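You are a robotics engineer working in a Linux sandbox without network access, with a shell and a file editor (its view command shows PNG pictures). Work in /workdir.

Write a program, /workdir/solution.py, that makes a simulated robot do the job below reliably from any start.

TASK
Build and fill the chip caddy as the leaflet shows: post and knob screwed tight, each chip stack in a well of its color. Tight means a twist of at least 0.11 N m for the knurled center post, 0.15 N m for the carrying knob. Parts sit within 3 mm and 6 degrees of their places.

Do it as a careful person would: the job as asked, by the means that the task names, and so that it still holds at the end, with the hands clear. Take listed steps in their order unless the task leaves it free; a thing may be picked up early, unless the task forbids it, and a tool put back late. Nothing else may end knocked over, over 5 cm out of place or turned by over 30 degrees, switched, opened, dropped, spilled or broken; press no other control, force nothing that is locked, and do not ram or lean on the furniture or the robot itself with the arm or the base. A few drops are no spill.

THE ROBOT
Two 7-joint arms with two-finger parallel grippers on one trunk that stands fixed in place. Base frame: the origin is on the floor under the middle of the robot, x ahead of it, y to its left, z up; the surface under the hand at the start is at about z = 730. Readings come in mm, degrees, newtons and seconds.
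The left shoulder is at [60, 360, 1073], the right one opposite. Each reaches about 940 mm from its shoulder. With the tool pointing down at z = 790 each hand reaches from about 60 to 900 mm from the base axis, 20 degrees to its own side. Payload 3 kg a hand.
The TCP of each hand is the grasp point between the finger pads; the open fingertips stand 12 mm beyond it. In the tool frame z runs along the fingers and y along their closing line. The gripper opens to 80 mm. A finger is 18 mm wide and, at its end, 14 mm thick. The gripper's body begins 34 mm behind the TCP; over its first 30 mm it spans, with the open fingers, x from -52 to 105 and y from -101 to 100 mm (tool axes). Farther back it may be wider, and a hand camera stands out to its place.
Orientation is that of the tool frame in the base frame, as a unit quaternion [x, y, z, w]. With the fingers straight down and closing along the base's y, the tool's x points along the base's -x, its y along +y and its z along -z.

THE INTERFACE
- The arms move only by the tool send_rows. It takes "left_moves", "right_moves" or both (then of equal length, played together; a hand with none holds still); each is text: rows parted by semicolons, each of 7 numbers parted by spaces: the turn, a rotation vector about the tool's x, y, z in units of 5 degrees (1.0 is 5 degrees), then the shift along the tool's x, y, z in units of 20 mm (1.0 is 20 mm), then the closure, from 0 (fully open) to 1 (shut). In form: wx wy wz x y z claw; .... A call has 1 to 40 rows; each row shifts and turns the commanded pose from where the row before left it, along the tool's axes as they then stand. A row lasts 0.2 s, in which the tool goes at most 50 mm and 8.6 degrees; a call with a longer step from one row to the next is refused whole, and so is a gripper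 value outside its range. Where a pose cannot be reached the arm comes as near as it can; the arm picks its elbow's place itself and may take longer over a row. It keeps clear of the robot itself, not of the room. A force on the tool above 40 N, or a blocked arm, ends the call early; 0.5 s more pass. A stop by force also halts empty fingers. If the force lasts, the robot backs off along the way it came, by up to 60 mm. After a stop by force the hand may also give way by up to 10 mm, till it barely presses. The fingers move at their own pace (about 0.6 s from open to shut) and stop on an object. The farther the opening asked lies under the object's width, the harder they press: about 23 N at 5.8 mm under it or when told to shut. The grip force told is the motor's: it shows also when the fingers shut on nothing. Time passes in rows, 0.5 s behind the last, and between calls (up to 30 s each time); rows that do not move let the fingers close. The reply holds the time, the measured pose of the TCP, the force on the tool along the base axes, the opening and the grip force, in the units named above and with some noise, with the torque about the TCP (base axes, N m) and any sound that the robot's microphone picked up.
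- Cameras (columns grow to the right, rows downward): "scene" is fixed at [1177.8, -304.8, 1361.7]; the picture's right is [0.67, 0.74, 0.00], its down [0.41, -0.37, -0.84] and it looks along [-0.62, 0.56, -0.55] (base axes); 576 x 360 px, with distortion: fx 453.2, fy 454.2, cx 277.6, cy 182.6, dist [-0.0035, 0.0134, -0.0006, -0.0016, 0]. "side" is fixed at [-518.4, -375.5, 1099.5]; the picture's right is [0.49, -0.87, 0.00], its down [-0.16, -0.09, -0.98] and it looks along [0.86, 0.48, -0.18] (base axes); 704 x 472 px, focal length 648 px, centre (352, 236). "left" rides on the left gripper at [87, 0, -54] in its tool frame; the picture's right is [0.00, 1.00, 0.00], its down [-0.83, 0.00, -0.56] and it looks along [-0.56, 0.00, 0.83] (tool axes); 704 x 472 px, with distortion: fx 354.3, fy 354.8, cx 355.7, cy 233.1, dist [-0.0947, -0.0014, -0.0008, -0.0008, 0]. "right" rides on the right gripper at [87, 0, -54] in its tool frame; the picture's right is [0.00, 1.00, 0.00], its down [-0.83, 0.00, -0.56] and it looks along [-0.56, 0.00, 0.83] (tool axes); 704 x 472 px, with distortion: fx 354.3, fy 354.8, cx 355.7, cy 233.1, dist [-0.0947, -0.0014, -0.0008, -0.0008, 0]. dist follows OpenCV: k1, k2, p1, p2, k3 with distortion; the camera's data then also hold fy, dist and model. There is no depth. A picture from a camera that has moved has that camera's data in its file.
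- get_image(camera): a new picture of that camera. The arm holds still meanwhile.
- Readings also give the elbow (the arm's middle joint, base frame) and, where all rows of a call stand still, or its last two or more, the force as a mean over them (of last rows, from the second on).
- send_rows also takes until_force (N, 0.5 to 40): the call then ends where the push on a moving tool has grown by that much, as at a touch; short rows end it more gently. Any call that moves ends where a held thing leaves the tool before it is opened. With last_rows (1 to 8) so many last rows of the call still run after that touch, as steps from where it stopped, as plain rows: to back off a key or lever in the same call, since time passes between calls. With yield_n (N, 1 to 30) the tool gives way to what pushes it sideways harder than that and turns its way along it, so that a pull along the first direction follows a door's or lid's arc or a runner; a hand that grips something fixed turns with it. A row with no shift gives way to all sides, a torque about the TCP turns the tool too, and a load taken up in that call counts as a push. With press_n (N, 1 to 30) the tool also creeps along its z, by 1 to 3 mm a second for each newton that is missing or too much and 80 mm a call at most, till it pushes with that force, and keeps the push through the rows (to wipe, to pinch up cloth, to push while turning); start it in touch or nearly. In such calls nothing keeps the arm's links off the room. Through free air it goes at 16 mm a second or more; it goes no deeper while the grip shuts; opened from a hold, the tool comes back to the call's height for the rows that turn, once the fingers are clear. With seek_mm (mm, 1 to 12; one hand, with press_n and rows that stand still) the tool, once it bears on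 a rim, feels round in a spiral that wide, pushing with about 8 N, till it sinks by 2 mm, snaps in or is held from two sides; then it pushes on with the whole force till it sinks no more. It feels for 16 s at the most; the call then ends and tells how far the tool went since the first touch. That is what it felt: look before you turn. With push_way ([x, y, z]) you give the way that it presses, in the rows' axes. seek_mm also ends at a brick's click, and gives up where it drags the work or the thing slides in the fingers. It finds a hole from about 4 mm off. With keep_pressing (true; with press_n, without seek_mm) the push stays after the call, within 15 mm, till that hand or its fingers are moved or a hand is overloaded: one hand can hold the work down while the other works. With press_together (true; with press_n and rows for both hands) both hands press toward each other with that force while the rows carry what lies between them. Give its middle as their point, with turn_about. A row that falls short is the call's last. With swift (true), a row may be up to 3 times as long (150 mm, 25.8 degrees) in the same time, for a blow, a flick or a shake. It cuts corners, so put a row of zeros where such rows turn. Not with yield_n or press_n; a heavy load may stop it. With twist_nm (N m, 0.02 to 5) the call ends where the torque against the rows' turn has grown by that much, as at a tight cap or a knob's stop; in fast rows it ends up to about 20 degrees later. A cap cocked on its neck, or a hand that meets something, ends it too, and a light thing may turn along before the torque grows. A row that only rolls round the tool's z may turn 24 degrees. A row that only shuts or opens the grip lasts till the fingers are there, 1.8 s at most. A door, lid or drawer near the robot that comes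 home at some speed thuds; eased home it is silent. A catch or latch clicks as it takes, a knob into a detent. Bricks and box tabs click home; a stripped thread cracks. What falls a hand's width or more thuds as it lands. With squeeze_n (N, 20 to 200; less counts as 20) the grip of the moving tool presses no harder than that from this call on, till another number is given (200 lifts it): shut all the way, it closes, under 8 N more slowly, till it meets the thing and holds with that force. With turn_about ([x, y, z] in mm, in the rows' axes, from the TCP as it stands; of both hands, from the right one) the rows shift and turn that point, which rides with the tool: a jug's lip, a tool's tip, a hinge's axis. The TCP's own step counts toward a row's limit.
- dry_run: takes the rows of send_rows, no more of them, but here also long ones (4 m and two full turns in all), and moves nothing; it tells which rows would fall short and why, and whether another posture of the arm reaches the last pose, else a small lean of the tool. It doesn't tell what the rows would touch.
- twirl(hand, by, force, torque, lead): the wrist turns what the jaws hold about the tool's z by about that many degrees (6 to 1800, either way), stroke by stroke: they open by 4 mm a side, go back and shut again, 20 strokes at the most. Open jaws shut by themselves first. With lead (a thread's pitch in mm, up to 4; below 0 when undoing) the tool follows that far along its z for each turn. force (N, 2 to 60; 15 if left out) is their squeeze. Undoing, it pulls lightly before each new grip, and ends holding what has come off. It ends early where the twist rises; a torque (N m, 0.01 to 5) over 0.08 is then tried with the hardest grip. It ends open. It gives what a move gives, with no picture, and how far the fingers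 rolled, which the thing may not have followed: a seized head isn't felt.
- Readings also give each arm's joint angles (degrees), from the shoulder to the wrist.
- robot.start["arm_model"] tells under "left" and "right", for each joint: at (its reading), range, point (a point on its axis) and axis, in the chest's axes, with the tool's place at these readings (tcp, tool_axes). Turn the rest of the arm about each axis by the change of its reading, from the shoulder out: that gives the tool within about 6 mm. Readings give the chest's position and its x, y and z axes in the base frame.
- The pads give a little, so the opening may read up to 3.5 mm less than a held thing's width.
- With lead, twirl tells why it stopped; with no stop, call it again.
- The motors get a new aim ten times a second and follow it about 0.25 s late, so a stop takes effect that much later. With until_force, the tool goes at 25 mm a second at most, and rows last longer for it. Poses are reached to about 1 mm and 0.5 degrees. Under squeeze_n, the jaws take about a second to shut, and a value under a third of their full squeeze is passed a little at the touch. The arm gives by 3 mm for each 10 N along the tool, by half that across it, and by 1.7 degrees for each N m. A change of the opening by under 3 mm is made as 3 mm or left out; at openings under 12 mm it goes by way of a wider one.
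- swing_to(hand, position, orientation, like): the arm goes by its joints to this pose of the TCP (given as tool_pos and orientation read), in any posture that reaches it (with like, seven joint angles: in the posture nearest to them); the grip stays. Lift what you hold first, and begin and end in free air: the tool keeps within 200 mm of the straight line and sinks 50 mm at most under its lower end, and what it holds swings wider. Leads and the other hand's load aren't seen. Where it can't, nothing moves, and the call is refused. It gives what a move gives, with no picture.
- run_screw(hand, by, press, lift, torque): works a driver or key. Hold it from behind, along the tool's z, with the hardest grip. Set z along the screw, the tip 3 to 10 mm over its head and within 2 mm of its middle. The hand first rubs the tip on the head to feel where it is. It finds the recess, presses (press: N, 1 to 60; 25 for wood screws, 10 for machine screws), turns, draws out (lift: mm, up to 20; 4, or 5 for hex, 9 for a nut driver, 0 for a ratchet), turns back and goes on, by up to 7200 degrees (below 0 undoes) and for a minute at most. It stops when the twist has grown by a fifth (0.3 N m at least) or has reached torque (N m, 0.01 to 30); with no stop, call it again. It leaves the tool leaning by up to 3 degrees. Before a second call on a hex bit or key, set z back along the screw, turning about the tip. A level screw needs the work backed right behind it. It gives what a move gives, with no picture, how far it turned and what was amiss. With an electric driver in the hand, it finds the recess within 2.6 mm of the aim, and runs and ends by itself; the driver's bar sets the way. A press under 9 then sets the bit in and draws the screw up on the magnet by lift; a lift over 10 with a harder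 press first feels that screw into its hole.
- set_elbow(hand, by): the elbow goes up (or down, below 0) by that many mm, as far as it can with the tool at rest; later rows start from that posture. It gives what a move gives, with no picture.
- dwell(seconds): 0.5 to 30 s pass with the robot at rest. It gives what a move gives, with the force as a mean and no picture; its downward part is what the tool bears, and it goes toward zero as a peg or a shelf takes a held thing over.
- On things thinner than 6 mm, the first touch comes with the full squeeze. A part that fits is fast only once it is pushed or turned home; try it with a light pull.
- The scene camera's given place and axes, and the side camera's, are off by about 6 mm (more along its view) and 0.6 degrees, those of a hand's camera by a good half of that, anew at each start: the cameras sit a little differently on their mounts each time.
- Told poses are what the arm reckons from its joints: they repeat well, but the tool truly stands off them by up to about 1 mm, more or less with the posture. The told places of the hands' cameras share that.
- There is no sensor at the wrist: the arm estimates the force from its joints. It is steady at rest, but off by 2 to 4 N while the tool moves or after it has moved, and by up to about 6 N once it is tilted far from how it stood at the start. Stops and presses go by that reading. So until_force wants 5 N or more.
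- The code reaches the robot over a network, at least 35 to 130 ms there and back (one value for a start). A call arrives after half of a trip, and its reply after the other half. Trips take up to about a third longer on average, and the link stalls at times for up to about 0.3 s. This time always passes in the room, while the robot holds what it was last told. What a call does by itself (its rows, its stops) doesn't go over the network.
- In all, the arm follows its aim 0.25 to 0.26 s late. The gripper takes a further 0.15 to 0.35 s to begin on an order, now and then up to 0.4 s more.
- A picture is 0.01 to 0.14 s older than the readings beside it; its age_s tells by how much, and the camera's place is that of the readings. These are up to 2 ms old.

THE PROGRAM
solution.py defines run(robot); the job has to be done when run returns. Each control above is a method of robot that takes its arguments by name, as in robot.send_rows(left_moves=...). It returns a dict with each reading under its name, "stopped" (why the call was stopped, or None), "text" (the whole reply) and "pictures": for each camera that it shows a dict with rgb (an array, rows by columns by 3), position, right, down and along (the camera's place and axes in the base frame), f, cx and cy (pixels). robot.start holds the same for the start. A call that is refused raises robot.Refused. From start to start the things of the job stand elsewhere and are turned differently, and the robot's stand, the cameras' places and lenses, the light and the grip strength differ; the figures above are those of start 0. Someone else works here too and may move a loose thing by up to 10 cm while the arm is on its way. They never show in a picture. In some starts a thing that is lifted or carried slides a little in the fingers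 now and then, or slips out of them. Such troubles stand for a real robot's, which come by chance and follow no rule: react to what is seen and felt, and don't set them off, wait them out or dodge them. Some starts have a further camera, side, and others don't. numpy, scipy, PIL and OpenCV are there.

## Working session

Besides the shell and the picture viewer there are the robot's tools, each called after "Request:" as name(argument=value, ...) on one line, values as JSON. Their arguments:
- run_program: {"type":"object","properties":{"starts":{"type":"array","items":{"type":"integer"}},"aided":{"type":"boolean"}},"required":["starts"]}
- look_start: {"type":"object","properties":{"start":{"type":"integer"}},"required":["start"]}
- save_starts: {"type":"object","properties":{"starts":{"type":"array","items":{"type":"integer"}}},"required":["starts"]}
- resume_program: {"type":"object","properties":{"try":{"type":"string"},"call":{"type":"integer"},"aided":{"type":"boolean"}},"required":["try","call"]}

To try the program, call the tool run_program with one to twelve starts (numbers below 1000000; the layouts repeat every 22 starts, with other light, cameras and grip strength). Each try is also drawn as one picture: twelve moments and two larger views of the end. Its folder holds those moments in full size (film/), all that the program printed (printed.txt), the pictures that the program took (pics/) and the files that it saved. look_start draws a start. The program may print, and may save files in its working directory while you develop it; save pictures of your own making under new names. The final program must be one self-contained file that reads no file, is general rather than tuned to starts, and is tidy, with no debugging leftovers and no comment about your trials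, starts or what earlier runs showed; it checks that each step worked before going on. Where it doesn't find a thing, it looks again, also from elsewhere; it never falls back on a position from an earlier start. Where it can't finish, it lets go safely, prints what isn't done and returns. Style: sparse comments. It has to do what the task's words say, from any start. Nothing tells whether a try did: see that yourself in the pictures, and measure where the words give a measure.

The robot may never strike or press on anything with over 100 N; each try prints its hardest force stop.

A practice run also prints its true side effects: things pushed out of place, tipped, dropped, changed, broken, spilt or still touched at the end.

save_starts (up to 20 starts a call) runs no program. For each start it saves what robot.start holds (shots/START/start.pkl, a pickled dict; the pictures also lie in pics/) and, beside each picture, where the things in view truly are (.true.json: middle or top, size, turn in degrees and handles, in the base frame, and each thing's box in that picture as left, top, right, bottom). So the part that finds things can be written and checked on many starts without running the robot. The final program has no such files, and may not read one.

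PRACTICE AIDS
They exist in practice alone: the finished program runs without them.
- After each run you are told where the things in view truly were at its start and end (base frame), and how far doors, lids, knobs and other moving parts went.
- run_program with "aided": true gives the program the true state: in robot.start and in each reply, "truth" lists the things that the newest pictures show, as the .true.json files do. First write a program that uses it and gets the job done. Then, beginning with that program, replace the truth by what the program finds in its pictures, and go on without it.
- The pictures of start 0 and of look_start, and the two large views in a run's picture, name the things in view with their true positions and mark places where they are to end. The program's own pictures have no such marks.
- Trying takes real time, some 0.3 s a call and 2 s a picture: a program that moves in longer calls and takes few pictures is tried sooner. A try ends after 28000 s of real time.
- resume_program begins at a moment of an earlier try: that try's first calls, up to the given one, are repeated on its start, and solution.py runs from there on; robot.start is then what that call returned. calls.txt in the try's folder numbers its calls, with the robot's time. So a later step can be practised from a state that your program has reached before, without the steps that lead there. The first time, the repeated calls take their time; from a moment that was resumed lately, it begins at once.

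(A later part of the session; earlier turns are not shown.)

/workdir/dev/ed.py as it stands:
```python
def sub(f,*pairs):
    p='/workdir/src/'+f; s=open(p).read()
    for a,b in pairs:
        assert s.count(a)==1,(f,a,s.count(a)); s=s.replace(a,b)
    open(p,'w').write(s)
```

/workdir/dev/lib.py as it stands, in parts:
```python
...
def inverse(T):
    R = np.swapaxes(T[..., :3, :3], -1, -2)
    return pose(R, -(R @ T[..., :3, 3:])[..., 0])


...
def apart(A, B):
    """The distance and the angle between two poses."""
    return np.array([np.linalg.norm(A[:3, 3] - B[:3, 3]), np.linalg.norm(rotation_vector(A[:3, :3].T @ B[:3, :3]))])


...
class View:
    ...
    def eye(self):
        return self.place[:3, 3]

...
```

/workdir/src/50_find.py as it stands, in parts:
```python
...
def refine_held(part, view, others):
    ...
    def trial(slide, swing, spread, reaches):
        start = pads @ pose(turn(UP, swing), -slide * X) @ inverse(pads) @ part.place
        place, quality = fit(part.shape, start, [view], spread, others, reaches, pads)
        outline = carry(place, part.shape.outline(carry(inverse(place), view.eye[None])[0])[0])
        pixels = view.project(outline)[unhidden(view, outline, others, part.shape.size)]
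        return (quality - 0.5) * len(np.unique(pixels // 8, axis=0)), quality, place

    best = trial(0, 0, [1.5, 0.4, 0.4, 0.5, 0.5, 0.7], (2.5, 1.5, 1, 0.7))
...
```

```bash
cd /workdir; cat src/20_view.py src/25_fit.py src/55_relief.py
```

```text
# ---------------------------------------------------------------- pictures

def ramp(value, zero, one):
    return np.clip((value - zero) / (one - zero), 0, 1)


def disc(radius):
    x, y = np.ogrid[-int(radius):int(radius) + 1, -int(radius):int(radius) + 1]
    return (np.hypot(x, y) <= radius + 0.3).astype(np.uint8)


def camera_pose(picture):
    axes = np.array([picture["right"], picture["down"], picture["along"]]).T
    return pose(Rotation.from_matrix(axes).as_matrix(), picture["position"])


class View:
    """One picture of a hand camera, with the place it was taken from."""

    def __init__(self, picture, arm):
        self.arm, self.opening = arm, arm.opening
        self.rgb = np.ascontiguousarray(picture["rgb"], np.uint8)
        self.told = camera_pose(picture)
        self.tool = self.told @ inverse(arm.camera)
        self.focal = np.array([picture["f"], picture.get("fy", picture["f"])])
        self.centre = np.array([picture["cx"], picture["cy"]])
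        self.lens = np.array(picture.get("dist", np.zeros(5)), float)
        self.mask_fingers()

    @cached_property
    def smooth(self):
        return cv2.GaussianBlur(self.rgb.astype(np.float32), (0, 0), 0.6)

    @cached_property
    def materials(self):
        """For each material, how much each pixel looks like it, from 0 to 1."""
        light = np.log(self.smooth * (180 / self.arm.white).astype(np.float32) + 10)
        level, red, blue = light.mean(2), light[..., 0] - light[..., 1], light[..., 2] - light[..., 1]
        hue, strength = np.degrees(np.arctan2(blue, red)), np.hypot(red, blue)

        def tinted(middle, width, least):
            off = np.abs((hue - middle + 180) % 360 - 180)
            return ramp(off, 1.3 * width, 0.8 * width) * ramp(strength, 0.75 * least, 1.25 * least)

        def blur(image, size):
            return cv2.GaussianBlur(image, (0, 0), size)

        def closed(image, size):
            return cv2.morphologyEx(image, cv2.MORPH_CLOSE, disc(size))

        def opened(image, size):
            return cv2.morphologyEx(image, cv2.MORPH_OPEN, disc(size))

        spotted = ramp(opened(closed(np.abs(blur(level, 0.5) - blur(level, 2)), 3), 5), 0.012, 0.03)
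        neutral = ramp(np.hypot(blur(red, 1) + 0.03, blur(blue, 1) - 0.03), 0.17, 0.12)
        return {"brass": tinted(-74, 16, 0.44), "wood": tinted(-38, 17, 0.18) * ramp(level, 5.1, 4.8),
                "black": ramp(level, 4.85, 4.6) * ramp(strength, 0.2, 0.13),
                "purple": closed(opened(tinted(78, 18, 0.1), 1) * ramp(level, 4.3, 4.6), 5),
                "red": closed(tinted(0, 16, 0.18), 5) * closed(spotted, 12),
                "green": closed(tinted(-143, 22, 0.15), 5),
                "blue": closed(tinted(115, 15, 0.22), 5),
                "white": opened(closed(neutral * np.maximum(spotted * ramp(blur(level, 2), 4.5, 4.8),
                                                            ramp(level, 5.4, 5.55)), 2), 5),
                "mat": tinted(-69, 15, 0.13) * ramp(strength, 0.42, 0.34) * ramp(level, 4.3, 4.6),
                "table": tinted(155, 30, 0.055) * ramp(strength, 0.2, 0.16) * ramp(level, 4.3, 4.6)}

    def mask_fingers(self):
        """Marks the pixels that show the room."""
        mask = np.zeros(self.rgb.shape[:2], np.float32)
        mask[5:-12, 5:-5] = 1
        for side in (1, -1):
            for upper, lower in zip(FINGER, FINGER[1:]):
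                corners = [(x, side * (self.opening / 2 + y), z) for z, half, inner, outer in (upper, lower)
                           for x in (-half, half) for y in (inner, outer)]
                cv2.fillConvexPoly(mask, self.hull(carry(self.tool, np.array(corners))), 0)
        self.open = cv2.erode(mask, np.ones((7, 7)))

    @property
    def place(self):
        return self.told @ self.arm.mount

    @property
    def eye(self):
        return self.place[:3, 3]

    def project(self, points):
        place = self.place
        q = (points - place[:3, 3]) @ place[:3, :3]
        depth = np.maximum(q[..., 2], 1e-3)
        x, y = np.clip(q[..., 0] / depth, -1.5, 1.5), np.clip(q[..., 1] / depth, -1.0, 1.0)
        k1, k2, p1, p2, k3 = self.lens
        r = x * x + y * y
        bulge = 1 + r * (k1 + r * (k2 + r * k3)) + 2 * (p1 * y + p2 * x)
        return np.stack([x * bulge + p2 * r, y * bulge + p1 * r], -1) * self.focal + self.centre

    def hull(self, points):
        return cv2.convexHull(np.rint(self.project(points)).astype(np.int32))
# ---------------------------------------------------------------- fitting shapes to pictures

def sample(image, pixels, outside=0):
    flat = np.reshape(pixels, (-1, 1, 2)) if np.ndim(pixels) != 3 else pixels
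    found = cv2.remap(image, flat.astype(np.float32), None, cv2.INTER_LINEAR, borderValue=outside)
    return found.reshape(np.shape(pixels)[:-1] + image.shape[2:])


def likeness(colours, inside, outside):
    """For each colour, how much more it is found among the inside samples than the outside ones."""
    light = np.log(colours + 10)
    features = np.stack([light.mean(-1) * 5 - 11, (light[..., 0] - light[..., 1]) * 12 + 12,
                         (light[..., 2] - light[..., 1]) * 12 + 12])
    bins = np.ravel_multi_index(tuple(features.astype(int)), (18, 26, 26), mode="clip")
    ours, theirs = (gaussian_filter(np.bincount(bins[:, chosen].ravel(), minlength=18 * 26 * 26)
                                    .reshape(18, 26, 26) / chosen.sum(), 0.6).ravel()[bins]
                    for chosen in (inside, outside))
    return (ours + 0.01) / (ours + theirs + 0.02)


def unhidden(view, points, others, size):
    """Which points of a part of this size the view shows, with the other parts in the way."""
    eye, seen = view.eye, sample(view.open, view.project(points)) > 0.99
    sight = unit(points.mean(0) - eye)
    for other in others:
        offset = other.centre - eye
        if np.linalg.norm(offset - (offset @ sight) * sight) < other.shape.size + size:
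            back = inverse(other.place)
            seen &= other.shape.hit(carry(back, eye[None])[0], (points - eye) @ back[:3, :3].T) > 0.995
    return seen


def trace(view, shape, place, others, reach):
    """Finds the shape's border in a picture, within reach of where it is expected."""
    points, outward = shape.outline(carry(inverse(place), view.eye[None])[0])
    world = carry(place, points)
    pixels = view.project(world)
    seen = np.flatnonzero(unhidden(view, world, others, shape.size))
    seen = seen[np.unique(pixels[seen] // 1.5, axis=0, return_index=True)[1]]
    if len(seen) < 12:
        return None
    points, pixels = points[seen], pixels[seen]
    normals = view.project(world[seen] + 0.2 * outward[seen] @ place[:3, :3].T) - pixels
    scale = np.median(np.linalg.norm(normals, axis=1)) / 0.2
    normals = unit(normals)

    step = max(reach * scale, 1.8) / 8
    offsets = np.arange(-16, 17) * step
    colours = sample(view.smooth, pixels[:, None] + normals[:, None] * offsets[:, None])
    depth = min(16 * step, 1.5 * shape.radius * scale)
    total = np.cumsum(likeness(colours, (offsets < -2 * step) & (offsets >= -max(depth, 4 * step)),
                               offsets > 2 * step), 1)
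    at = np.arange(8, 25)
    fall = (total[:, at - 1] - total[:, at - 8] - total[:, at + 7] + total[:, at]) / 7
    slope = np.linalg.norm(colours[:, at + 1] - colours[:, at - 1], axis=2)
    slope /= slope.max(1, keepdims=True) + 4 * step
    merit = (np.maximum(fall, 0) + 0.08) * slope * np.exp(-0.5 * ((at - 16) / 10) ** 2)
    best = np.arange(len(points)), merit.argmax(1)
    found = pixels + normals * offsets[at][best[1], None]
    return view, points, found, normals, np.clip(fall[best] * 2.5, 0, 1) * slope[best], scale


def fit(shape, start, views, spread, others=(), reaches=(4, 2.5, 1.5, 1, 1), frame=None, arm=None):
    """Refines a shape's pose from its outline; tells the pose and what share of the outline agrees.

    The spread (three shifts and three turns, about its middle or in the frame) says how far the start may be off.
    With an arm given, the mount of its camera is refined too.
    """
    frame = pose(p=carry(start, shape.middle[None])[0]) if frame is None else frame
    mount = arm.mount if arm else None
    spread = np.r_[0.3, spread, [4, 4, 4, 0.5, 0.5, 0.5] if arm else []]

    def arrange(x):
        if arm:
            arm.mount = mount @ pose(rotation(x[10:13]), x[7:10])
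        return frame @ pose(rotation(x[4:7]), x[1:4]) @ inverse(frame) @ start

    def misses(x):
        place = arrange(x)
        return np.concatenate([np.sum((view.project(carry(place, points)) - found) * normals, 1) + x[0]
                               for view, points, found, normals, _, _ in traces])

    x = np.zeros(len(spread))
    for reach in reaches:
        place = arrange(x)
        traces = [t for t in (trace(view, shape, place, others, reach) for view in views) if t]
        if not traces:
            return arrange(x * 0), 0.0
        trust = np.concatenate([t[4] for t in traces])
        scale = np.concatenate([np.full(len(t[4]), t[5]) for t in traces])
        miss = misses(x)
        slopes = np.stack([(misses(x + 0.01 * nudge) - miss) / 0.01 for nudge in np.eye(len(x))], 1)
        change = np.zeros(len(x))
        for share in (1, 0.5, 0.25):
            blur = np.maximum(share * reach * scale, 0.6)
            weights = 0.5 * trust / (1 + ((miss + slopes @ change) / blur) ** 2)
            change = np.linalg.solve(slopes.T * weights @ slopes + np.diag(spread ** -2.0),
                                     -slopes.T * weights @ miss - x / spread ** 2)
        x += change
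    close = np.abs(misses(x)) < np.maximum(1.2, 0.6 * scale)
    return arrange(x), float(np.mean(trust * close))
# ---------------------------------------------------------------- what is in the way

SHEET_HEIGHT = 275


def stereo_points(views, ground):
    """Points of the room on which the pictures of neighbouring views agree, with the view they come from."""
    lens = np.array([[88.0, 0, 96], [0, 88, 62], [0, 0, 1]])
    finer = np.diag([3, 3, 1]) @ lens
    images = []
    for view in views:
        rays = np.c_[grid(range(372), range(576))[:, ::-1], np.ones(372 * 576)] @ np.linalg.inv(finer).T
        light = np.log(view.smooth.mean(2) + 8)
        detail = (cv2.GaussianBlur(light, (0, 0), 1.1) - cv2.GaussianBlur(light, (0, 0), 5)) * view.open
        images.append(sample(detail, view.project(carry(view.place, 100 * rays).reshape(372, 576, 3))))
    pixels = np.c_[grid(range(124), range(192))[:, ::-1], np.ones(124 * 192)]
    points = []
    for k, view in enumerate(views):
        own = images[k][::3, ::3]
        power = cv2.blur(own * own, (5, 5)) + 2e-5
        to_rays = view.place[:3, :3] @ np.linalg.inv(lens)
        drops = -1 / np.linspace(1 / (view.eye[2] - ground + 15), 1 / 90, 230)
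        nearest = np.argsort([np.linalg.norm(other.eye - view.eye) for other in views])[1:4]
        scores = np.zeros((len(nearest), len(drops), *own.shape), np.float32)
        for score, j in zip(scores, nearest):
            for i, drop in enumerate(drops):
                warp = finer @ views[j].place[:3, :3].T @ (np.eye(3) + np.outer(view.eye - views[j].eye, UP) / drop)
                other = cv2.warpPerspective(images[j], warp @ to_rays, own.shape[::-1],
                                            flags=cv2.INTER_LINEAR | cv2.WARP_INVERSE_MAP)
                score[i] = cv2.blur(own * other, (5, 5)) / np.sqrt(power * (cv2.blur(other * other, (5, 5)) + 2e-5))
        agreed = (scores.sum(0) - scores.min(0)) / 2
        rays = pixels @ to_rays.T
        found = view.eye + rays * (drops[agreed.argmax(0).ravel()] / np.minimum(rays[:, 2], -0.01))[:, None]
        points.append(found[agreed.max(0).ravel() > 0.72])
    return points


class Terrain:
    """Height maps of the ground and of the things on it that are no parts of the caddy."""

    CELL = 2.0
    CORNER = np.array([0.0, -700.0])
    SIZE = (620, 750)

    def __init__(self, views, ground, parts):
        self.xs, self.ys = (corner + self.CELL * np.arange(size) for corner, size in zip(self.CORNER, self.SIZE))
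        (mat,), (mat_views,) = share_of(views, plane(self.xs, self.ys, ground + MAT), ["mat"], parts)
        (table,), (table_views,) = share_of(views, plane(self.xs, self.ys, ground), ["table"], parts)
        patches = cv2.morphologyEx(((mat > 0.5) & (mat_views > 2.5)).astype(np.uint8), cv2.MORPH_OPEN, disc(2))
        patches = cv2.morphologyEx(patches, cv2.MORPH_CLOSE, disc(6))
        largest = max(cv2.findContours(patches, cv2.RETR_EXTERNAL, cv2.CHAIN_APPROX_NONE)[0], key=cv2.contourArea)
        corners = np.rint(cv2.boxPoints(cv2.minAreaRect(largest))).astype(np.int32)
        on_mat = cv2.fillConvexPoly(np.zeros(self.SIZE, np.uint8), corners, 1)
        self.level = (ground + MAT * on_mat).astype(np.float32)

        # Low things show as ground that is not bare; what the parts hide counts as bare.
        bare, seen = np.where(on_mat, mat, table), np.where(on_mat, mat_views, table_views)
        rim = cv2.morphologyEx(on_mat, cv2.MORPH_GRADIENT, disc(2)) > 0
        litter = ramp(bare + 0.9 / seen, 0.6, 0.3) * ~rim
        unfit = (litter > 0.5) | rim | ((on_mat == 0) & (table < 0.4))

        # The black holders on the mat cannot be mistaken for shadows, so they count for more.
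        (black,), _ = share_of(views, plane(self.xs, self.ys, ground + MAT + 6), ["black"], parts)
        holders = cv2.morphologyEx(litter * on_mat * ramp(black, 0.5, 0.7), cv2.MORPH_OPEN, disc(1))
        self.litter = (3 * litter + 12 * holders).astype(np.float32)
        self.firm = cv2.morphologyEx((on_mat | (table > 0.4)).astype(np.uint8), cv2.MORPH_CLOSE, disc(12)) > 0
        self.room = cv2.distanceTransform((~unfit).astype(np.uint8), cv2.DIST_L2, 5) * self.CELL
        self.fixed = np.maximum(self.level, self.tall_things(views, ground, parts))

        # Beyond the table's far side there may be a wall.
        far_side = np.percentile(np.nonzero((table > 0.5) & (table_views > 1.5))[1], 99.9)
        self.fixed[self.xs > TABLE[0, 0], int(far_side):] = ground + 450

    def cells(self, points):
        index = np.clip(np.rint((points[..., :2] - self.CORNER) / self.CELL), 0, np.array(self.SIZE) - 1).astype(int)
        return index[..., 0], index[..., 1]

    def stamp(self, heights, points):
        np.maximum.at(heights, self.cells(points), points[:, 2])

    def tall_things(self, views, ground, parts):
        clouds = stereo_points([view for view in views if view.eye[2] > ground + 330], ground)
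        clouds = [cloud[cloud[:, 2] > ground + MAT + 12] for cloud in clouds]
        points = np.concatenate(clouds)
        backing = sum(cKDTree(cloud).query(points, distance_upper_bound=5)[0] < 5 for cloud in clouds)
        points = points[backing >= 3]
        points = points[np.min([part.distance(points) for part in parts], 0) > 18]
        heights = np.zeros(self.SIZE, np.float32)
        self.stamp(heights, points)
        _, labels, sizes, _ = cv2.connectedComponentsWithStats(cv2.dilate((heights > 0).astype(np.uint8), disc(4)))
        heights *= sizes[labels, cv2.CC_STAT_AREA] > 600

        # A sloping sheet, such as the leaflet, goes on down to the table and up beyond what was seen.
        floor = plane(self.xs, self.ys, 1)
        for label in np.flatnonzero(sizes[1:, cv2.CC_STAT_AREA] > 600) + 1:
            own = points[labels[self.cells(points)] == label]
            terms, near = np.c_[own[:, :2], np.ones(len(own))], np.ones(len(own), bool)
            for limit in (40, 20, 12, 8, 6):
                slope = np.linalg.lstsq(terms[near], own[near, 2], rcond=None)[0]
                near = np.abs(terms @ slope - own[:, 2]) < limit
            if near.mean() > 0.5 and 0.7 < np.hypot(*slope[:2]) < 4:
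                across = unit(np.cross(UP, slope))
                low, high = np.percentile(own[near] @ across, (0.2, 99.8))
                sheet = np.minimum(floor @ slope + 2, ground + SHEET_HEIGHT)
                heights = np.maximum(heights, sheet * (np.abs(floor @ across - (low + high) / 2) < (high - low) / 2 + 12))
        return cv2.morphologyEx(heights.astype(np.float32), cv2.MORPH_CLOSE, disc(8))
```

```bash
cd /workdir; cat src/30_linkage.py src/60_plan.py src/62_route.py; cat dev/devtools.py; cat dev/full.sh dev/res.sh dev/build.py dev/lg.sh
```

```text
# ---------------------------------------------------------------- arm kinematics

def two_turns(first, second, start, end):
    """Both pairs of turns about two crossed axes that bring start to end."""
    a, b = end @ first, start @ second
    rest = np.sum(start * start, -1) - a * a - b * b
    height = np.sqrt(np.where(rest > 0, rest, np.nan))
    middle = np.outer(a, first) + np.outer(b, second)
    for sign in (1, -1):
        via = middle + sign * np.outer(height, unit(np.cross(first, second)))
        yield angle_about(first, via, end), angle_about(second, start, via)


class Linkage:
    """Forward and inverse kinematics of one arm."""

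    def __init__(self, model, chest):
        self.rest = np.array(model["at"])
        self.low, self.high = np.array(model["range"]).T
        self.point = carry(chest, np.array(model["point"]))
        self.axis = unit(np.array(model["axis"]) @ chest[:3, :3].T)
        self.home = chest @ pose(np.array(model["tool_axes"]).T, model["tcp"])
        self.shoulder = self.point[0]

    def joint(self, k, change):
        cross = np.cross(np.eye(3), self.axis[k])
        rate = pose(cross, -cross @ self.point[k]) - pose(np.zeros((3, 3)))
        change = np.radians(np.nan_to_num(change))[:, None, None]
        return np.eye(4) + np.sin(change) * rate + (1 - np.cos(change)) * (rate @ rate)

    def forward(self, joints):
        """Tool poses, and points along the forearm and the wrist, from the elbow on."""
        T, places = np.eye(4), []
        for k in range(7):
            T = T @ self.joint(k, joints[:, k] - self.rest[k])
            if k in (3, 5):
                places.append(carry(T, self.point[k:k + 1])[:, 0])
        tool = T @ self.home
        elbow, wrist = places
        forearm = [elbow + share * (wrist - elbow) for share in (0, 0.4, 0.7, 0.85, 1)]
        return tool, np.stack(forearm + [tool[:, :3, 3] - back * tool[:, :3, 2] for back in (150, 210, 250)], 1)

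    def postures(self, tools, step=6.0):
        """Joint angles in range that reach the tool poses, over steps of the last joint, and the pose of each."""
        turns = np.arange(self.low[6], self.high[6], step) - self.rest[6]
        M = (tools @ inverse(self.home))[:, None] @ self.joint(6, -turns)
        shoulder, elbow, wrist = self.point[[0, 3, 5]]
        upper, fore = shoulder - elbow, wrist - elbow
        reach = np.linalg.norm(carry(M, wrist[None])[..., 0, :] - shoulder, axis=-1)
        cosine = (upper @ upper + fore @ fore - reach ** 2) / (2 * np.linalg.norm(upper) * np.linalg.norm(fore))
        which, column = np.nonzero(np.abs(cosine) < 1)
        last, M = turns[column], M[which, column]
        bend = angle_about(self.axis[3], fore, upper) - np.degrees(np.arccos(cosine[which, column]))
        start = carry(inverse(M), shoulder[None])[:, 0] - wrist
        end = carry(self.joint(3, -bend), shoulder[None])[:, 0] - wrist
        found = []
        for twist, nod in two_turns(self.axis[4], self.axis[5], start, end):
            R = (M @ self.joint(5, -nod) @ self.joint(4, -twist) @ self.joint(3, -bend))[:, :3, :3]
            spine = np.tile(self.axis[2], (len(R), 1))
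            for pan, lift in two_turns(self.axis[0], self.axis[1], spine, R @ self.axis[2]):
                left = (self.joint(1, -lift) @ self.joint(0, -pan))[:, :3, :3] @ R
                roll = angle_about(self.axis[2], self.axis[3], left @ self.axis[3])
                found.append(np.stack([pan, lift, roll, bend, twist, nod, last], 1))
        joints = self.low + (np.concatenate(found) + self.rest - self.low) % 360
        good = (joints <= self.high).all(1)
        return joints[good], np.tile(which, 4)[good]
# ---------------------------------------------------------------- room for the hand

def shell(low, high, step):
    """Points on the faces of a box."""
    points = grid(*[span(a, b, step) for a, b in zip(low, high)])
    return points[((points == low) | (points == high)).any(1)]


# The gripper's body, the box on its back, the camera's bracket and the camera, in the tool frame.
HAND = np.concatenate([shell((-32, -101, -100), (32, 101, -34), 10), shell((-52, -18, -78), (-32, 18, -40), 9),
                       shell((32, -16, -78), (84, 16, -56), 9),
                       carry(pose(turn(Y, -34), (86, 0, -60)), shell((-13, -17, -13), (13, 17, 13), 8))])
HAND = np.concatenate([HAND[(HAND[:, 2] > -80) | (np.abs(HAND[:, 0]) == 32)], grid(span(-32, 32, 4), [0], [-34])])


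@lru_cache
def finger_points(opening):
    sections = np.array(FINGER[::-1], float)
    points = []
    for z in span(*sections[[0, -1], 0], 4):
        half, inner, outer = (np.interp(z, sections[:, 0], column) for column in sections.T[1:])
        ring = grid(span(-half, half, 4.5), span(inner, outer, 4.7) + opening / 2, [z])
        points.append(ring[(np.abs(ring[:, 0]) == half) | np.isin(ring[:, 1], ring[[0, -1], 1]) | (z == FINGER[0][0])])
    return np.concatenate([np.concatenate(points) * (1, side, 1) for side in (1, -1)])


class Room:
    """The terrain with parts on it. Hands and parts come and go straight up and down."""

    def __init__(self, terrain, parts):
        self.terrain = terrain
        heights = terrain.fixed.copy()
        for part in parts:
            terrain.stamp(heights, part.body)
        self.widened = {margin: cv2.dilate(heights, disc(margin / terrain.CELL)) for margin in (2, 6, 10, 16)}
        self.widened[44] = cv2.dilate(heights, np.ones((45, 45)))

    def gap(self, points, margin):
        """How far the lowest of each set of points is above what lies within the margin of them."""
        return np.min(points[..., 2] - self.widened[margin][self.terrain.cells(points)], -1)

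    def crowding(self, tools, opening, own):
        """The cost of how little room the hand has at each pose, beside a part of the given heights."""
        terrain, fingers = self.terrain, finger_points(opening)
        points = carry(tools.astype(np.float32), np.concatenate([fingers, HAND]).astype(np.float32))
        cells, z = np.ravel_multi_index(terrain.cells(points), terrain.SIZE), points[..., 2]
        finger, hand = ({margin: np.min(z[:, which] - self.widened[margin].take(cells[:, which]), 1) for margin in margins}
                        for which, margins in ((np.s_[:len(fingers)], (2, 6, 10)), (np.s_[len(fingers):], (6, 10, 16))))
        cost = (2 * (finger[6] < 0) + 0.6 * (finger[10] < 0) + 1.5 * (hand[10] < 8) + 0.4 * (hand[16] < 14)
                + np.max(terrain.litter.take(cells) * (z < terrain.level.take(cells) + 11), 1))
        return np.where((finger[2] < 0) | (hand[6] < 4) | (np.min(z - own.take(cells), 1) < 1.5), np.inf, cost)
# ---------------------------------------------------------------- ways through the air

Stop = namedtuple("Stop", "tool joints")


class Router:
    """Finds stops between which the arm's joints can go straight; each attempt tries other ones."""

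    def __init__(self, arm, room, ground, attempt):
        self.arm, self.room, self.ground, self.attempt = arm, room, ground, attempt
        self.points = np.concatenate([HAND[::2], finger_points(round(arm.opening))[::3]])
        if arm.load:
            self.points = np.concatenate([self.points, carry(inverse(arm.grasp), arm.load.shape.edges[::3, :3])])

    def is_clear(self, start, end):
        count = int(np.abs(end.joints - start.joints).max() / 1.5) + 2
        tools, links = self.arm.linkage.forward(np.linspace(start.joints, end.joints, count))
        path = tools[:, :3, 3]
        stray = np.linalg.norm(np.cross(path - path[0], unit(path[-1] - path[0] + 0.01)), axis=1).max()
        return (stray < 160 and path[:, 2].min() > min(path[[0, -1], 2]) - 35 and self.room.gap(links, 44).min() > 62
                and self.room.gap(carry(tools, self.points), 16).min() > 22 - 4 * self.attempt)

    def above(self, tool, joints):
        """Stops at and straight above a pose that keep near this posture, the lowest first."""
        stops = []
        for z in np.unique(np.maximum(self.ground + np.array([0, 125, 150, 180, 220, 270, 330]), tool[2, 3])):
            raised = moved(tool, (z - tool[2, 3]) * UP)
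            (found,), (cost,) = self.arm.postures(raised[None], self.room, joints, 2)
            if not np.isfinite(cost) or np.abs(found - joints).max() > 60:
                break
            joints = found
            stops.append(Stop(raised, joints))
        high = [stop for stop in stops if stop.tool[2, 3] > self.ground + 124 + 50 * self.attempt]
        return high or stops[-1:] or [Stop(tool, joints)]

    def waypoints(self, stop):
        """A few stops in open air that have a clear way to this one, the nearest first."""
        random = np.random.default_rng(self.attempt)
        places = random.uniform((330, 0, self.ground + 200), (640, 1.1, self.ground + 420), (120, 3))
        tools = pose(turn(UP, random.uniform(0, 360, 120)) @ DOWN, places * (1, self.arm.linkage.shoulder[1], 1))
        joints, cost = self.arm.postures(tools, self.room, stop.joints, 8)
        stops = (Stop(tools[k], joints[k]) for k in np.argsort(cost) if np.isfinite(cost[k]))
        return list(itertools.islice((other for other in stops if self.is_clear(stop, other)), 8))

    def route(self, goal, joints):
        starts, ends = self.above(self.arm.pose, self.arm.joints), self.above(goal, joints)
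        for k in range(max(len(starts), len(ends))):
            start, end = starts[min(k, len(starts) - 1)], ends[min(k, len(ends) - 1)]
            if self.attempt < 2 and self.is_clear(start, end):
                return [start, end]
        firsts, lasts = self.waypoints(start), self.waypoints(end)
        routes = ([[start, stop, end] for stop in firsts + lasts]
                  + [[start, first, last, end] for first in firsts for last in lasts])
        routes.sort(key=lambda route: sum(np.abs(a.joints - b.joints).max() + 20 for a, b in zip(route, route[1:])))
        return next((route for route in routes if all(map(self.is_clear, route, route[1:]))), None)
import numpy as np, json, time, os, pickle, traceback
import lib
np.set_printoptions(suppress=True,precision=1,linewidth=170)
N=[0]
def log(*a):
    with open('log.txt','a') as f: print(*a,file=f)
def statics():
    d={'shape:'+k:getattr(lib,k) for k in('BASE','PLATE','POST','PILLAR','KNOB','STACK','DECK')}
    d.update({'seat:%d:%d'%(i,j):s for i,st in enumerate(lib.STEPS) for j,(_,s) in enumerate(st)}); return d
def dump(job,path):
    ids={id(v):k for k,v in statics().items()}; ids[id(job.left.robot)]='robot'
    class P(pickle.Pickler):
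        def persistent_id(s,o): return ids.get(id(o))
    rd=job.left.readings; pics=rd.pop('pictures'); ter=job.terrain; job.terrain=getattr(ter,'path',None)
    if ter is not None and job.terrain is None:
        ter.path=job.terrain=os.path.abspath('ter%d.pkl'%N[0]); pickle.dump(ter,open(ter.path,'wb'))
    P(open(path,'wb')).dump((job,N[0])); rd['pictures']=pics; job.terrain=ter
def restore(path,robot=None):
    d=statics(); d['robot']=robot
    class U(pickle.Unpickler):
        def persistent_load(s,k): return d[k]
    job,n=U(open(path,'rb')).load(); N[0]=n
    if job.terrain: job.terrain=pickle.load(open(job.terrain,'rb'))
    job.left.readings['pictures']={}
    job.__dict__.setdefault('bumps',np.zeros((0,3)))
    for p in job.parts: p.place=lib.pose(lib.Rotation.from_matrix(p.place[:3,:3]).as_matrix(),p.place[:3,3])
    if robot: job.left.readings.update(robot.start)
    return job
def six(T): return np.r_[T[:3,3],lib.rotation_vector(T[:3,:3])]
TRUTH=[]
def instrument():
    orig=lib.Arm.call
    def call(s,control,**a):
        t=time.time(); err=None; r=s.readings
        try: st=orig(s,control,**a)
        except lib.Trouble as e:
            err=e; st=str(e)
        if err is None or 'refused' not in st: N[0]+=1
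        o={k:v for k,v in a.items() if not k.endswith('_moves') and k not in('like','orientation','hand','position','camera')}
        n=sum(v.count(';')+1 for k,v in a.items() if k.endswith('_moves'))
        if control=='get_image':
            if 'truth' in r: TRUTH[:]=r['truth']
            with open('views.jsonl','a') as f: f.write(json.dumps(dict(n=N[0],side=s.side,opening=s.opening,camera=s.camera.tolist(),mount=s.mount.tolist(),white=None if s.white is None else s.white.tolist(),truth=r.get('truth')))+'\n')
            log(f" {N[0]} {s.side[0]} pic")
        else:
            extra=[x[:150] for x in r['text'].split('\n') if x and not x.startswith(('left_','right_','chest','time','left joints','right joints','stopped','truth'))]
            log(f" {N[0]} {s.side[0]} {control[:5]} n{n} {o or ''} t{r['time']:.0f} p={np.array(s.reading('tool_pos'))} F={s.reading('ft_force')} {'Tz=%s '%s.reading('torque')[2] if 'press_n' in a or 'squeeze_n' in a else ''}w={s.opening}/{s.reading('grip_force')} {(st or '')[:75]} {extra or ''} ({time.time()-t:.0f}s)")
        if err: raise err
        return st
    lib.Arm.call=call
    pic=lib.Arm.picture
    def picture(s):
        v=pic(s); v.n=N[0]; return v
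    lib.Arm.picture=picture
    def note(kind,p,views,before,ok,others):
        tr=[np.array(x['centre'])-p.centre for x in TRUTH if 'centre' in x and x['name'].split()[-1]==p.name.split()[-1] or x['name']=='caddy base'==p.name]
        e=min(tr,key=np.linalg.norm) if tr else ''
        col=lib.colouring(p,views,others) if views and all(v.arm.white is not None for v in views) else -1
        if len(views)<6 or not ok: log(f"   {kind} {p.name} {ok} q{p.quality:.2f} col{col:.2f} c={p.centre} tilt{p.tilt:.1f} moved={p.centre-lib.carry(before,p.shape.middle[None])[0]} {p.offset(before)[1]:.1f}deg err={e}")
        with open('fits.jsonl','a') as f: f.write(json.dumps(dict(kind=kind,name=p.name,views=[v.n for v in views],place=p.place.tolist(),before=before.tolist(),q=p.quality))+'\n')
    J=lib.Job
    def wrap(name,fn):
        o=getattr(J,name); setattr(J,name,lambda s,*a,**k:fn(o,s,*a,**k))
    def is_there(o,s,p,views,d):
        b=p.place; ok=o(s,p,views,d); note('there',p,views,b,ok,s.parts); return ok
    def is_seated(o,s,p,views):
        b=s.base.place@p.seat; ok=o(s,p,views); note('seated',p,views,b,ok,s.parts); return ok
    def track_caddy(o,s,views,d):
        p=s.guide; b=p.place; ok=o(s,views,d); note('caddy',p,views,b,ok,s.parts); return ok
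    def track_load(o,s,view):
        p=view.arm.load; b=p.place; o(s,view); note('load',p,[view],b,True,s.parts)
    def take(o,s,t):
        g=t.grasp
        log(f"TAKE {t.part.name} {t.part.centre} tilt{t.part.tilt:.0f} {t.arm.side} cost{t.cost:.1f} lean{lib.angle_about(lib.Y,-lib.UP,g[:3,2]):.0f} h{(g@[0,0,3.5,1])[2]:.0f} tilts {lib.angle(t.pick[:3,2],-lib.UP):.0f}/{lib.angle(t.put[:3,2],-lib.UP):.0f} -> {'seat' if t.target.seat is not None else 'spot'} {t.target.centre}")
        return o(s,t)
    def lower(o,s,arm,tool,*a):
        ok=o(s,arm,tool,*a); log(f"   LOWER {ok} off={arm.pose[:3,3]-tool[:3,3]}"); return ok
    def advance(o,s,step):
        dump(s,'ck%d.pkl'%N[0]); log('CHECKPOINT',N[0],'clock %.0f'%(time.time()-T0))
        if STOP(s,step): raise Stop
        try: return o(s,step)
        except lib.Trouble as e:
            log('TROUBLE',e,[f.name for f in traceback.extract_tb(e.__traceback__) if 'lib' in f.filename]); raise
    def withdraw(o,s,arm):
        if s.setbacks>MAXSET[0]: raise Stop
        return o(s,arm)
    for k,f in dict(is_there=is_there,is_seated=is_seated,track_caddy=track_caddy,track_load=track_load,take=take,lower=lower,advance=advance,withdraw=withdraw).items(): wrap(k,f)
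class Stop(Exception): pass
T0=time.time(); MAXSET=[3]
def STOP(s,step): return False
#!/bin/bash
# full.sh [maxset] [stopexpr]: solution.py runs the whole job with logging
cat > /workdir/solution.py <<F
import sys; sys.path.insert(0,'/workdir/dev')
import lib, devtools as D
from lib import *
def run(robot):
    D.instrument(); D.STOP=lambda s,step: ${2:-False}; D.MAXSET[0]=${1:-4}
    try: lib.run(robot)
    except D.Stop: print('stopped')
F
cd /workdir; python3 dev/build.py
#!/bin/bash
# res.sh RUN CK [maxset] [stopexpr]: solution.py resumes from that checkpoint (or runs the whole job from a fresh start)
d=$(ls -d /workdir/runs/$1*)
cat > /workdir/solution.py <<F
import sys; sys.path.insert(0,'/workdir/dev')
import lib, devtools as D
from lib import *
def run(robot):
    D.instrument()
    if robot.start['time']>0:
        D.STOP=lambda s,step: ${4:-False}
        job=D.restore('$d/ck$2.pkl',robot); D.MAXSET[0]=job.setbacks+${3:-1}
    else: job=Job(robot); D.MAXSET[0]=4
    try: job.finish()
    except D.Stop: print('stopped')
F
cd /workdir; python3 dev/build.py
import glob,sys
s='\n\n'.join(open(f).read().rstrip()+'\n' for f in sorted(glob.glob('/workdir/src/*.py')))
open('/workdir/dev/lib.py','w').write(s)
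if 'final' in sys.argv: open('/workdir/solution.py','w').write(s)
#!/bin/bash
# lg.sh RUN [from] [to]: compact log
awk -v a=${2:-0} -v b=${3:-99999} '{ if ($1 ~ /^[0-9]+$/) n=$1; if (n>=a && n<=b) print }' /workdir/runs/$1*/log.txt | grep -v " pic$" | sed -e 's/stopped in row \([0-9]*\) ([a-z]* hand): /STOP\1 /' -e 's/the force on the tool changed by as much.*(/touch (/' -e "s/{'until_force': 6}/U/" -e 's/send_ //' -e 's/  */ /g' | cut -c1-${W:-170}
```

```bash
cd /workdir; cat dev/t_slip.py dev/t_h2.py dev/t_held.py dev/ed.py; ls runs
```

```text
from t_held import *
import time
from multiprocessing import Pool
def foot(p,T): return carry(T,np.array([[0,0,p.shape.low],[0,0,p.shape.high]]))
def one(run):
    out=[]
    for v,f in held(run):
        p=Part(f['name'],np.array(f['before'])); t=time.time(); refine_held(p,v,[]); dt=time.time()-t
        B,L=np.array(f['before']),np.array(f['place']); T=p.place
        line='%s %d %s q%.2f(%.2f) %.1fs new-before %s %.1f  logged-before %s %.1f'%(run[-2:],v.n,p.name,p.quality,f['q'],dt,np.round(p.centre-carry(B,p.shape.middle[None])[0],1),p.offset(B)[1],np.round(carry(L,p.shape.middle[None])[0]-carry(B,p.shape.middle[None])[0],1),angle(L[:3,2],B[:3,2]))
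        errs=[]
        if SIM and v.n%3==0:
          pads=pose(along(v.tool[:3,1],UP),carry(v.tool,PAD_MIDDLE*UP[None])[0])
          for slide,swing in ((4,0),(8,0),(14,3),(21,0),(5,15)):
            q=Part(p.name,pads@inverse(pose(turn(UP,swing),-slide*X))@inverse(pads)@T); refine_held(q,v,[])
            errs.append(np.linalg.norm(foot(q,q.place)-foot(q,T),axis=1).max())
        out.append((line,p.offset(B),errs,p.quality))
    return out
SIM=len(sys.argv)>1
if __name__=='__main__':
    R=sum(Pool(2).map(one,['029_start%d'%s for s in(45,46,47,48)]),[])
    for line,off,errs,q in R:
        if off[0]>1.8 or off[1]>2 or q<0.6 or (errs and max(errs)>5): print(line,np.round(errs,1))
    print(len(R),'median off',np.median([r[1] for r in R],0))
    if SIM: E=np.array([r[2] for r in R if r[2]]); print(len(E),(E<2).mean(0))
from t_held import *
ims=[]
for a in sys.argv[1:]:
    run,ns=a.split(':')
    for v,f in held('029_start'+run,[int(n) for n in ns.split(',')]):
        p=Part(f['name'],np.array(f['before'])); refine_held(p,v,[]); big=p.shape.size>40
        ims.append(draw(v,[(p.shape,np.array(f['before']),(0,255,0)),(p.shape,p.place,(0,255,255))],*(((0,472,110,598),1) if big else ())))
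save(tile(ims,3))
from load import *
from lib import *
def held(run,ns=None):
    fits=[f for f in map(json.loads,open(rundir(run)+'/fits.jsonl')) if f['kind']=='load' and (ns is None or f['views'][0] in ns)]
    meta={m['n']:m for m in map(json.loads,open(rundir(run)+'/views.jsonl'))}
    vs,_=load(run,mounts=True,only=[f['views'][0] for f in fits])
    for v,f in zip(vs,fits):
        m=meta[v.n]; a=FakeArm(m['side']); a.mount=np.array(m['mount']); a.white=np.array(m['white']); a.camera=np.array(m['camera']); a.opening=m['opening']; v.arm=a; v.mask_fingers()
        yield v,f
def draw(v,items,box=(230,472,230,474),s=2):
    im=cv2.resize(v.rgb,None,fx=s,fy=s,interpolation=cv2.INTER_CUBIC)
    edge=cv2.resize(v.open,None,fx=s,fy=s)>.5; edge=edge^cv2.erode(edge.astype(np.uint8),np.ones((3,3))).astype(bool); im[edge]=(255,0,0)
    for shape,T,col in items:
        P,_=shape.outline(carry(inverse(T),v.eye[None])[0])
        for u in (v.project(carry(T,P))+.5)*s-.5: cv2.circle(im,(int(round(u[0])),int(round(u[1]))),1,col,-1)
    im=np.ascontiguousarray(im[box[0]*s:box[1]*s,box[2]*s:box[3]*s]); cv2.putText(im,str(v.n),(5,20),0,.7,(255,255,0),2); return im
if __name__=='__main__':
    ims=[]
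    for a in sys.argv[1:]:
        run,ns=a.split(':')
        for v,f in held(run,[int(n) for n in ns.split(',')]):
            sh=KINDS[f['name']][0]; ims.append(draw(v,[(sh,np.array(f['before']),(0,255,0)),(sh,np.array(f['place']),(0,255,255))]))
    save(tile(ims,3))
def sub(f,*pairs):
    p='/workdir/src/'+f; s=open(p).read()
    for a,b in pairs:
        assert s.count(a)==1,(f,a,s.count(a)); s=s.replace(a,b)
    open(p,'w').write(s)
003_start0
004_start0
005_start0
006_start0
007_start0
008_start0
009_start0
010_start0
011_start14
011_start19
012_start25
012_start26
012_start27
012_start30
012_start36
012_start37
012_start39
012_start40
012_start41
012_start42
013_start22
013_start23
013_start24
013_start28
013_start29
013_start31
013_start32
013_start33
013_start34
013_start35
013_start38
013_start43
014_start22
014_start23
014_start37
015_start22
016_start22
017_start22
018_start22
019_start22
020_start22
021_start22
022_start22
023_start22
024_start22
025_start22
026_start22
027_start22
028_start22
029_start45
029_start46
029_start47
029_start48
030_start48
031_start48
```

```bash
cd /workdir; cp -r src /tmp/src_ctx6; cat > /tmp/e1.py <<'E'
import sys; sys.path.insert(0,'/workdir/dev')
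from ed import sub
sub('50_find.py',('''        return (quality - 0.5) * len(np.unique(pixels // 8, axis=0)), quality, place
''','''        change = inverse(pads) @ place @ inverse(part.place) @ pads
        rise, aside = change[:2, 3]
        oddness = 0.5 * (aside ** 2 + max(rise, 0) ** 2) + 0.05 * abs(rise) + 0.2 * apart(change, np.eye(4))[1]
        return (quality - 0.5) * len(np.unique(pixels // 8, axis=0)) - oddness, quality, place
'''))
E
python3 /tmp/e1.py; python3 dev/build.py; cd dev; time python3 t_slip.py sim
```

```text
45 84 post q0.00(0.37) 0.0s new-before [0. 0. 0.] 0.0  logged-before [-2.4 -2.7  6.5] 10.3 [ 4.   8.  14.3 21.  10.5]
45 88 post q0.15(0.79) 0.1s new-before [0. 0. 0.] 0.0  logged-before [-2.7 -1.2 -8.3] 9.0 []
45 92 post q0.56(0.27) 0.1s new-before [0. 0. 0.] 0.0  logged-before [0. 0. 0.] 0.0 []
45 204 post q0.17(0.25) 0.1s new-before [0. 0. 0.] 0.0  logged-before [0. 0. 0.] 0.0 [ 4.   8.  13.6 21.  13.7]
45 208 post q0.19(0.18) 0.1s new-before [0. 0. 0.] 0.0  logged-before [0. 0. 0.] 0.0 []
45 360 pillar q0.68(0.68) 0.1s new-before [ 0.3 -0.2  0.7] 0.3  logged-before [ 0.3 -0.7  0.3] 0.8 [ 4.   8.   1.4 21.  10.2]
45 412 pillar q0.00(0.95) 0.1s new-before [0. 0. 0.] 0.0  logged-before [-0.3 -1.3  1.2] 3.9 []
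45 419 pillar q0.87(0.87) 0.1s new-before [-0.   0.5 -4.3] 0.5  logged-before [ 0.2  0.6 -0.1] 0.4 []
45 494 deck q0.50(0.88) 0.1s new-before [0. 0. 0.] 0.0  logged-before [-0.9  2.1 -3.6] 1.6 []
45 588 deck q0.88(0.90) 0.1s new-before [-0.1  1.4 -1.5] 0.9  logged-before [ 0.3  2.  -1.5] 0.2 [0.3 1.1 1.1 0.5 0.4]
45 769 knob q0.88(0.88) 0.1s new-before [-0.6 -0.4 -2.2] 1.5  logged-before [-0.8 -0.6 -2.2] 1.8 []
46 181 pillar q0.85(0.90) 0.1s new-before [ -0.1   0.4 -22.1] 1.0  logged-before [  2.4  -0.3 -19.6] 3.7 []
46 340 white stack q0.60(0.59) 0.1s new-before [-0.3 -0.1 -0.8] 0.2  logged-before [-0.6  0.1 -0.8] 0.5 []
46 546 green stack q0.73(0.79) 0.1s new-before [ 0.1 -0.8 -1.9] 0.2  logged-before [-0.6 -1.  -3.1] 1.0 [1.9 1.6 1.4 1.7 0.6]
46 582 knob q0.59(0.59) 0.2s new-before [ 0.4  0.3 -0.6] 0.4  logged-before [ 0.5  1.4 -0.8] 1.0 [2.2 1.5 2.7 0.2 2.9]
47 91 post q0.91(0.60) 0.1s new-before [-0.5  0.2 -4.3] 13.8  logged-before [ 3.   3.7 -5.3] 6.6 []
47 95 post q0.92(0.91) 0.1s new-before [-0.5 -0.2 -3.5] 6.9  logged-before [-4.7 -4.1 -1.7] 12.1 []
47 99 post q0.78(0.81) 0.1s new-before [-0.  0.  0.] 0.1  logged-before [-0.1  0.   0. ] 0.3 [ 0.2  0.1  0.5  0.1 16.5]
47 109 post q0.41(0.87) 0.1s new-before [0. 0. 0.] 0.0  logged-before [-0.9 -0.6  0.9] 5.9 []
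47 231 post q0.00(0.49) 0.1s new-before [0. 0. 0.] 0.0  logged-before [ -0.3  -0.2 -13.7] 5.8 [ 4.   8.  17.  21.  20.1]
47 235 post q0.20(0.63) 0.1s new-before [0. 0. 0.] 0.0  logged-before [-6.4 -3.8 -3.2] 13.7 []
47 239 post q0.40(0.91) 0.1s new-before [0. 0. 0.] 0.0  logged-before [-5.4 -2.5 -4.8] 9.1 []
47 243 post q0.00(0.89) 0.0s new-before [0. 0. 0.] 0.0  logged-before [-1.  -0.2 -0.2] 0.1 [ 4.   8.  14.1 21.  16.5]
47 330 pillar q0.82(0.82) 0.1s new-before [-0.3  0.   0.8] 0.4  logged-before [-0.8 -0.7  0.4] 0.8 [ 0.4  1.6  2.3 20.4  8.7]
47 453 pillar q0.83(0.86) 0.1s new-before [ 0.7  0.1 -0.2] 0.2  logged-before [ 0.7  0.2 -0.3] 1.2 [ 3.8  7.1 13.7 21.   9.3]
47 518 deck q0.91(0.72) 0.1s new-before [-0.1  0.  -5.9] 0.2  logged-before [-0.1 -0.3 -2.6] 1.8 []
47 600 white stack q0.93(0.93) 0.0s new-before [ 0.7 -0.7  0.4] 0.2  logged-before [ 0.8 -0.9  0.3] 0.1 [ 0.7  1.4 10.6  0.4 10.2]
47 636 blue stack q0.82(0.84) 0.1s new-before [-0.3 -0.1  0.3] 0.1  logged-before [-0.3 -0.2  0.7] 0.3 [ 1.   7.2 13.8 20.9  0.5]
47 681 green stack q0.76(0.75) 0.1s new-before [-0.3  0.  -0.9] 0.3  logged-before [-0.5 -0.3 -0.3] 0.7 [ 2.   6.5  1.2 20.8  0.3]
48 63 post q0.83(0.00) 0.1s new-before [ 0.7  0.1 -0. ] 1.1  logged-before [0. 0. 0.] 0.0 [ 2.3  7.3 14.7 21.  15.3]
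48 162 pillar q0.89(0.84) 0.1s new-before [ -0.7   0.3 -15.6] 1.8  logged-before [  2.   -0.7 -11.5] 0.5 [1.9 0.1 1.  0.1 0.2]
48 166 pillar q0.89(0.90) 0.1s new-before [-0.1  0.6 -3.3] 0.8  logged-before [ 0.3  0.5 -2.9] 2.8 []
48 273 pillar q0.90(0.91) 0.1s new-before [ 0.3 -0.2 -0.2] 0.1  logged-before [ 0.4 -0.3 -0.4] 0.6 [ 3.4  6.5 14.1 21.  10. ]
48 324 pillar q0.89(0.92) 0.1s new-before [-0.1 -0.  -0.4] 0.4  logged-before [-0.1  0.  -0.3] 0.9 [ 4.   8.  15.7 21.  13.6]
48 612 green stack q0.82(0.85) 0.1s new-before [-0.5  0.5  0.3] 0.8  logged-before [-1.   1.2  0.8] 0.2 [ 3.2  0.3  1.1 20.3  0.3]
175 median off [0.61 0.29]
65 [0.78 0.78 0.8  0.77 0.75]
real	0m30.099s
user	0m56.413s
sys	0m0.671s
```

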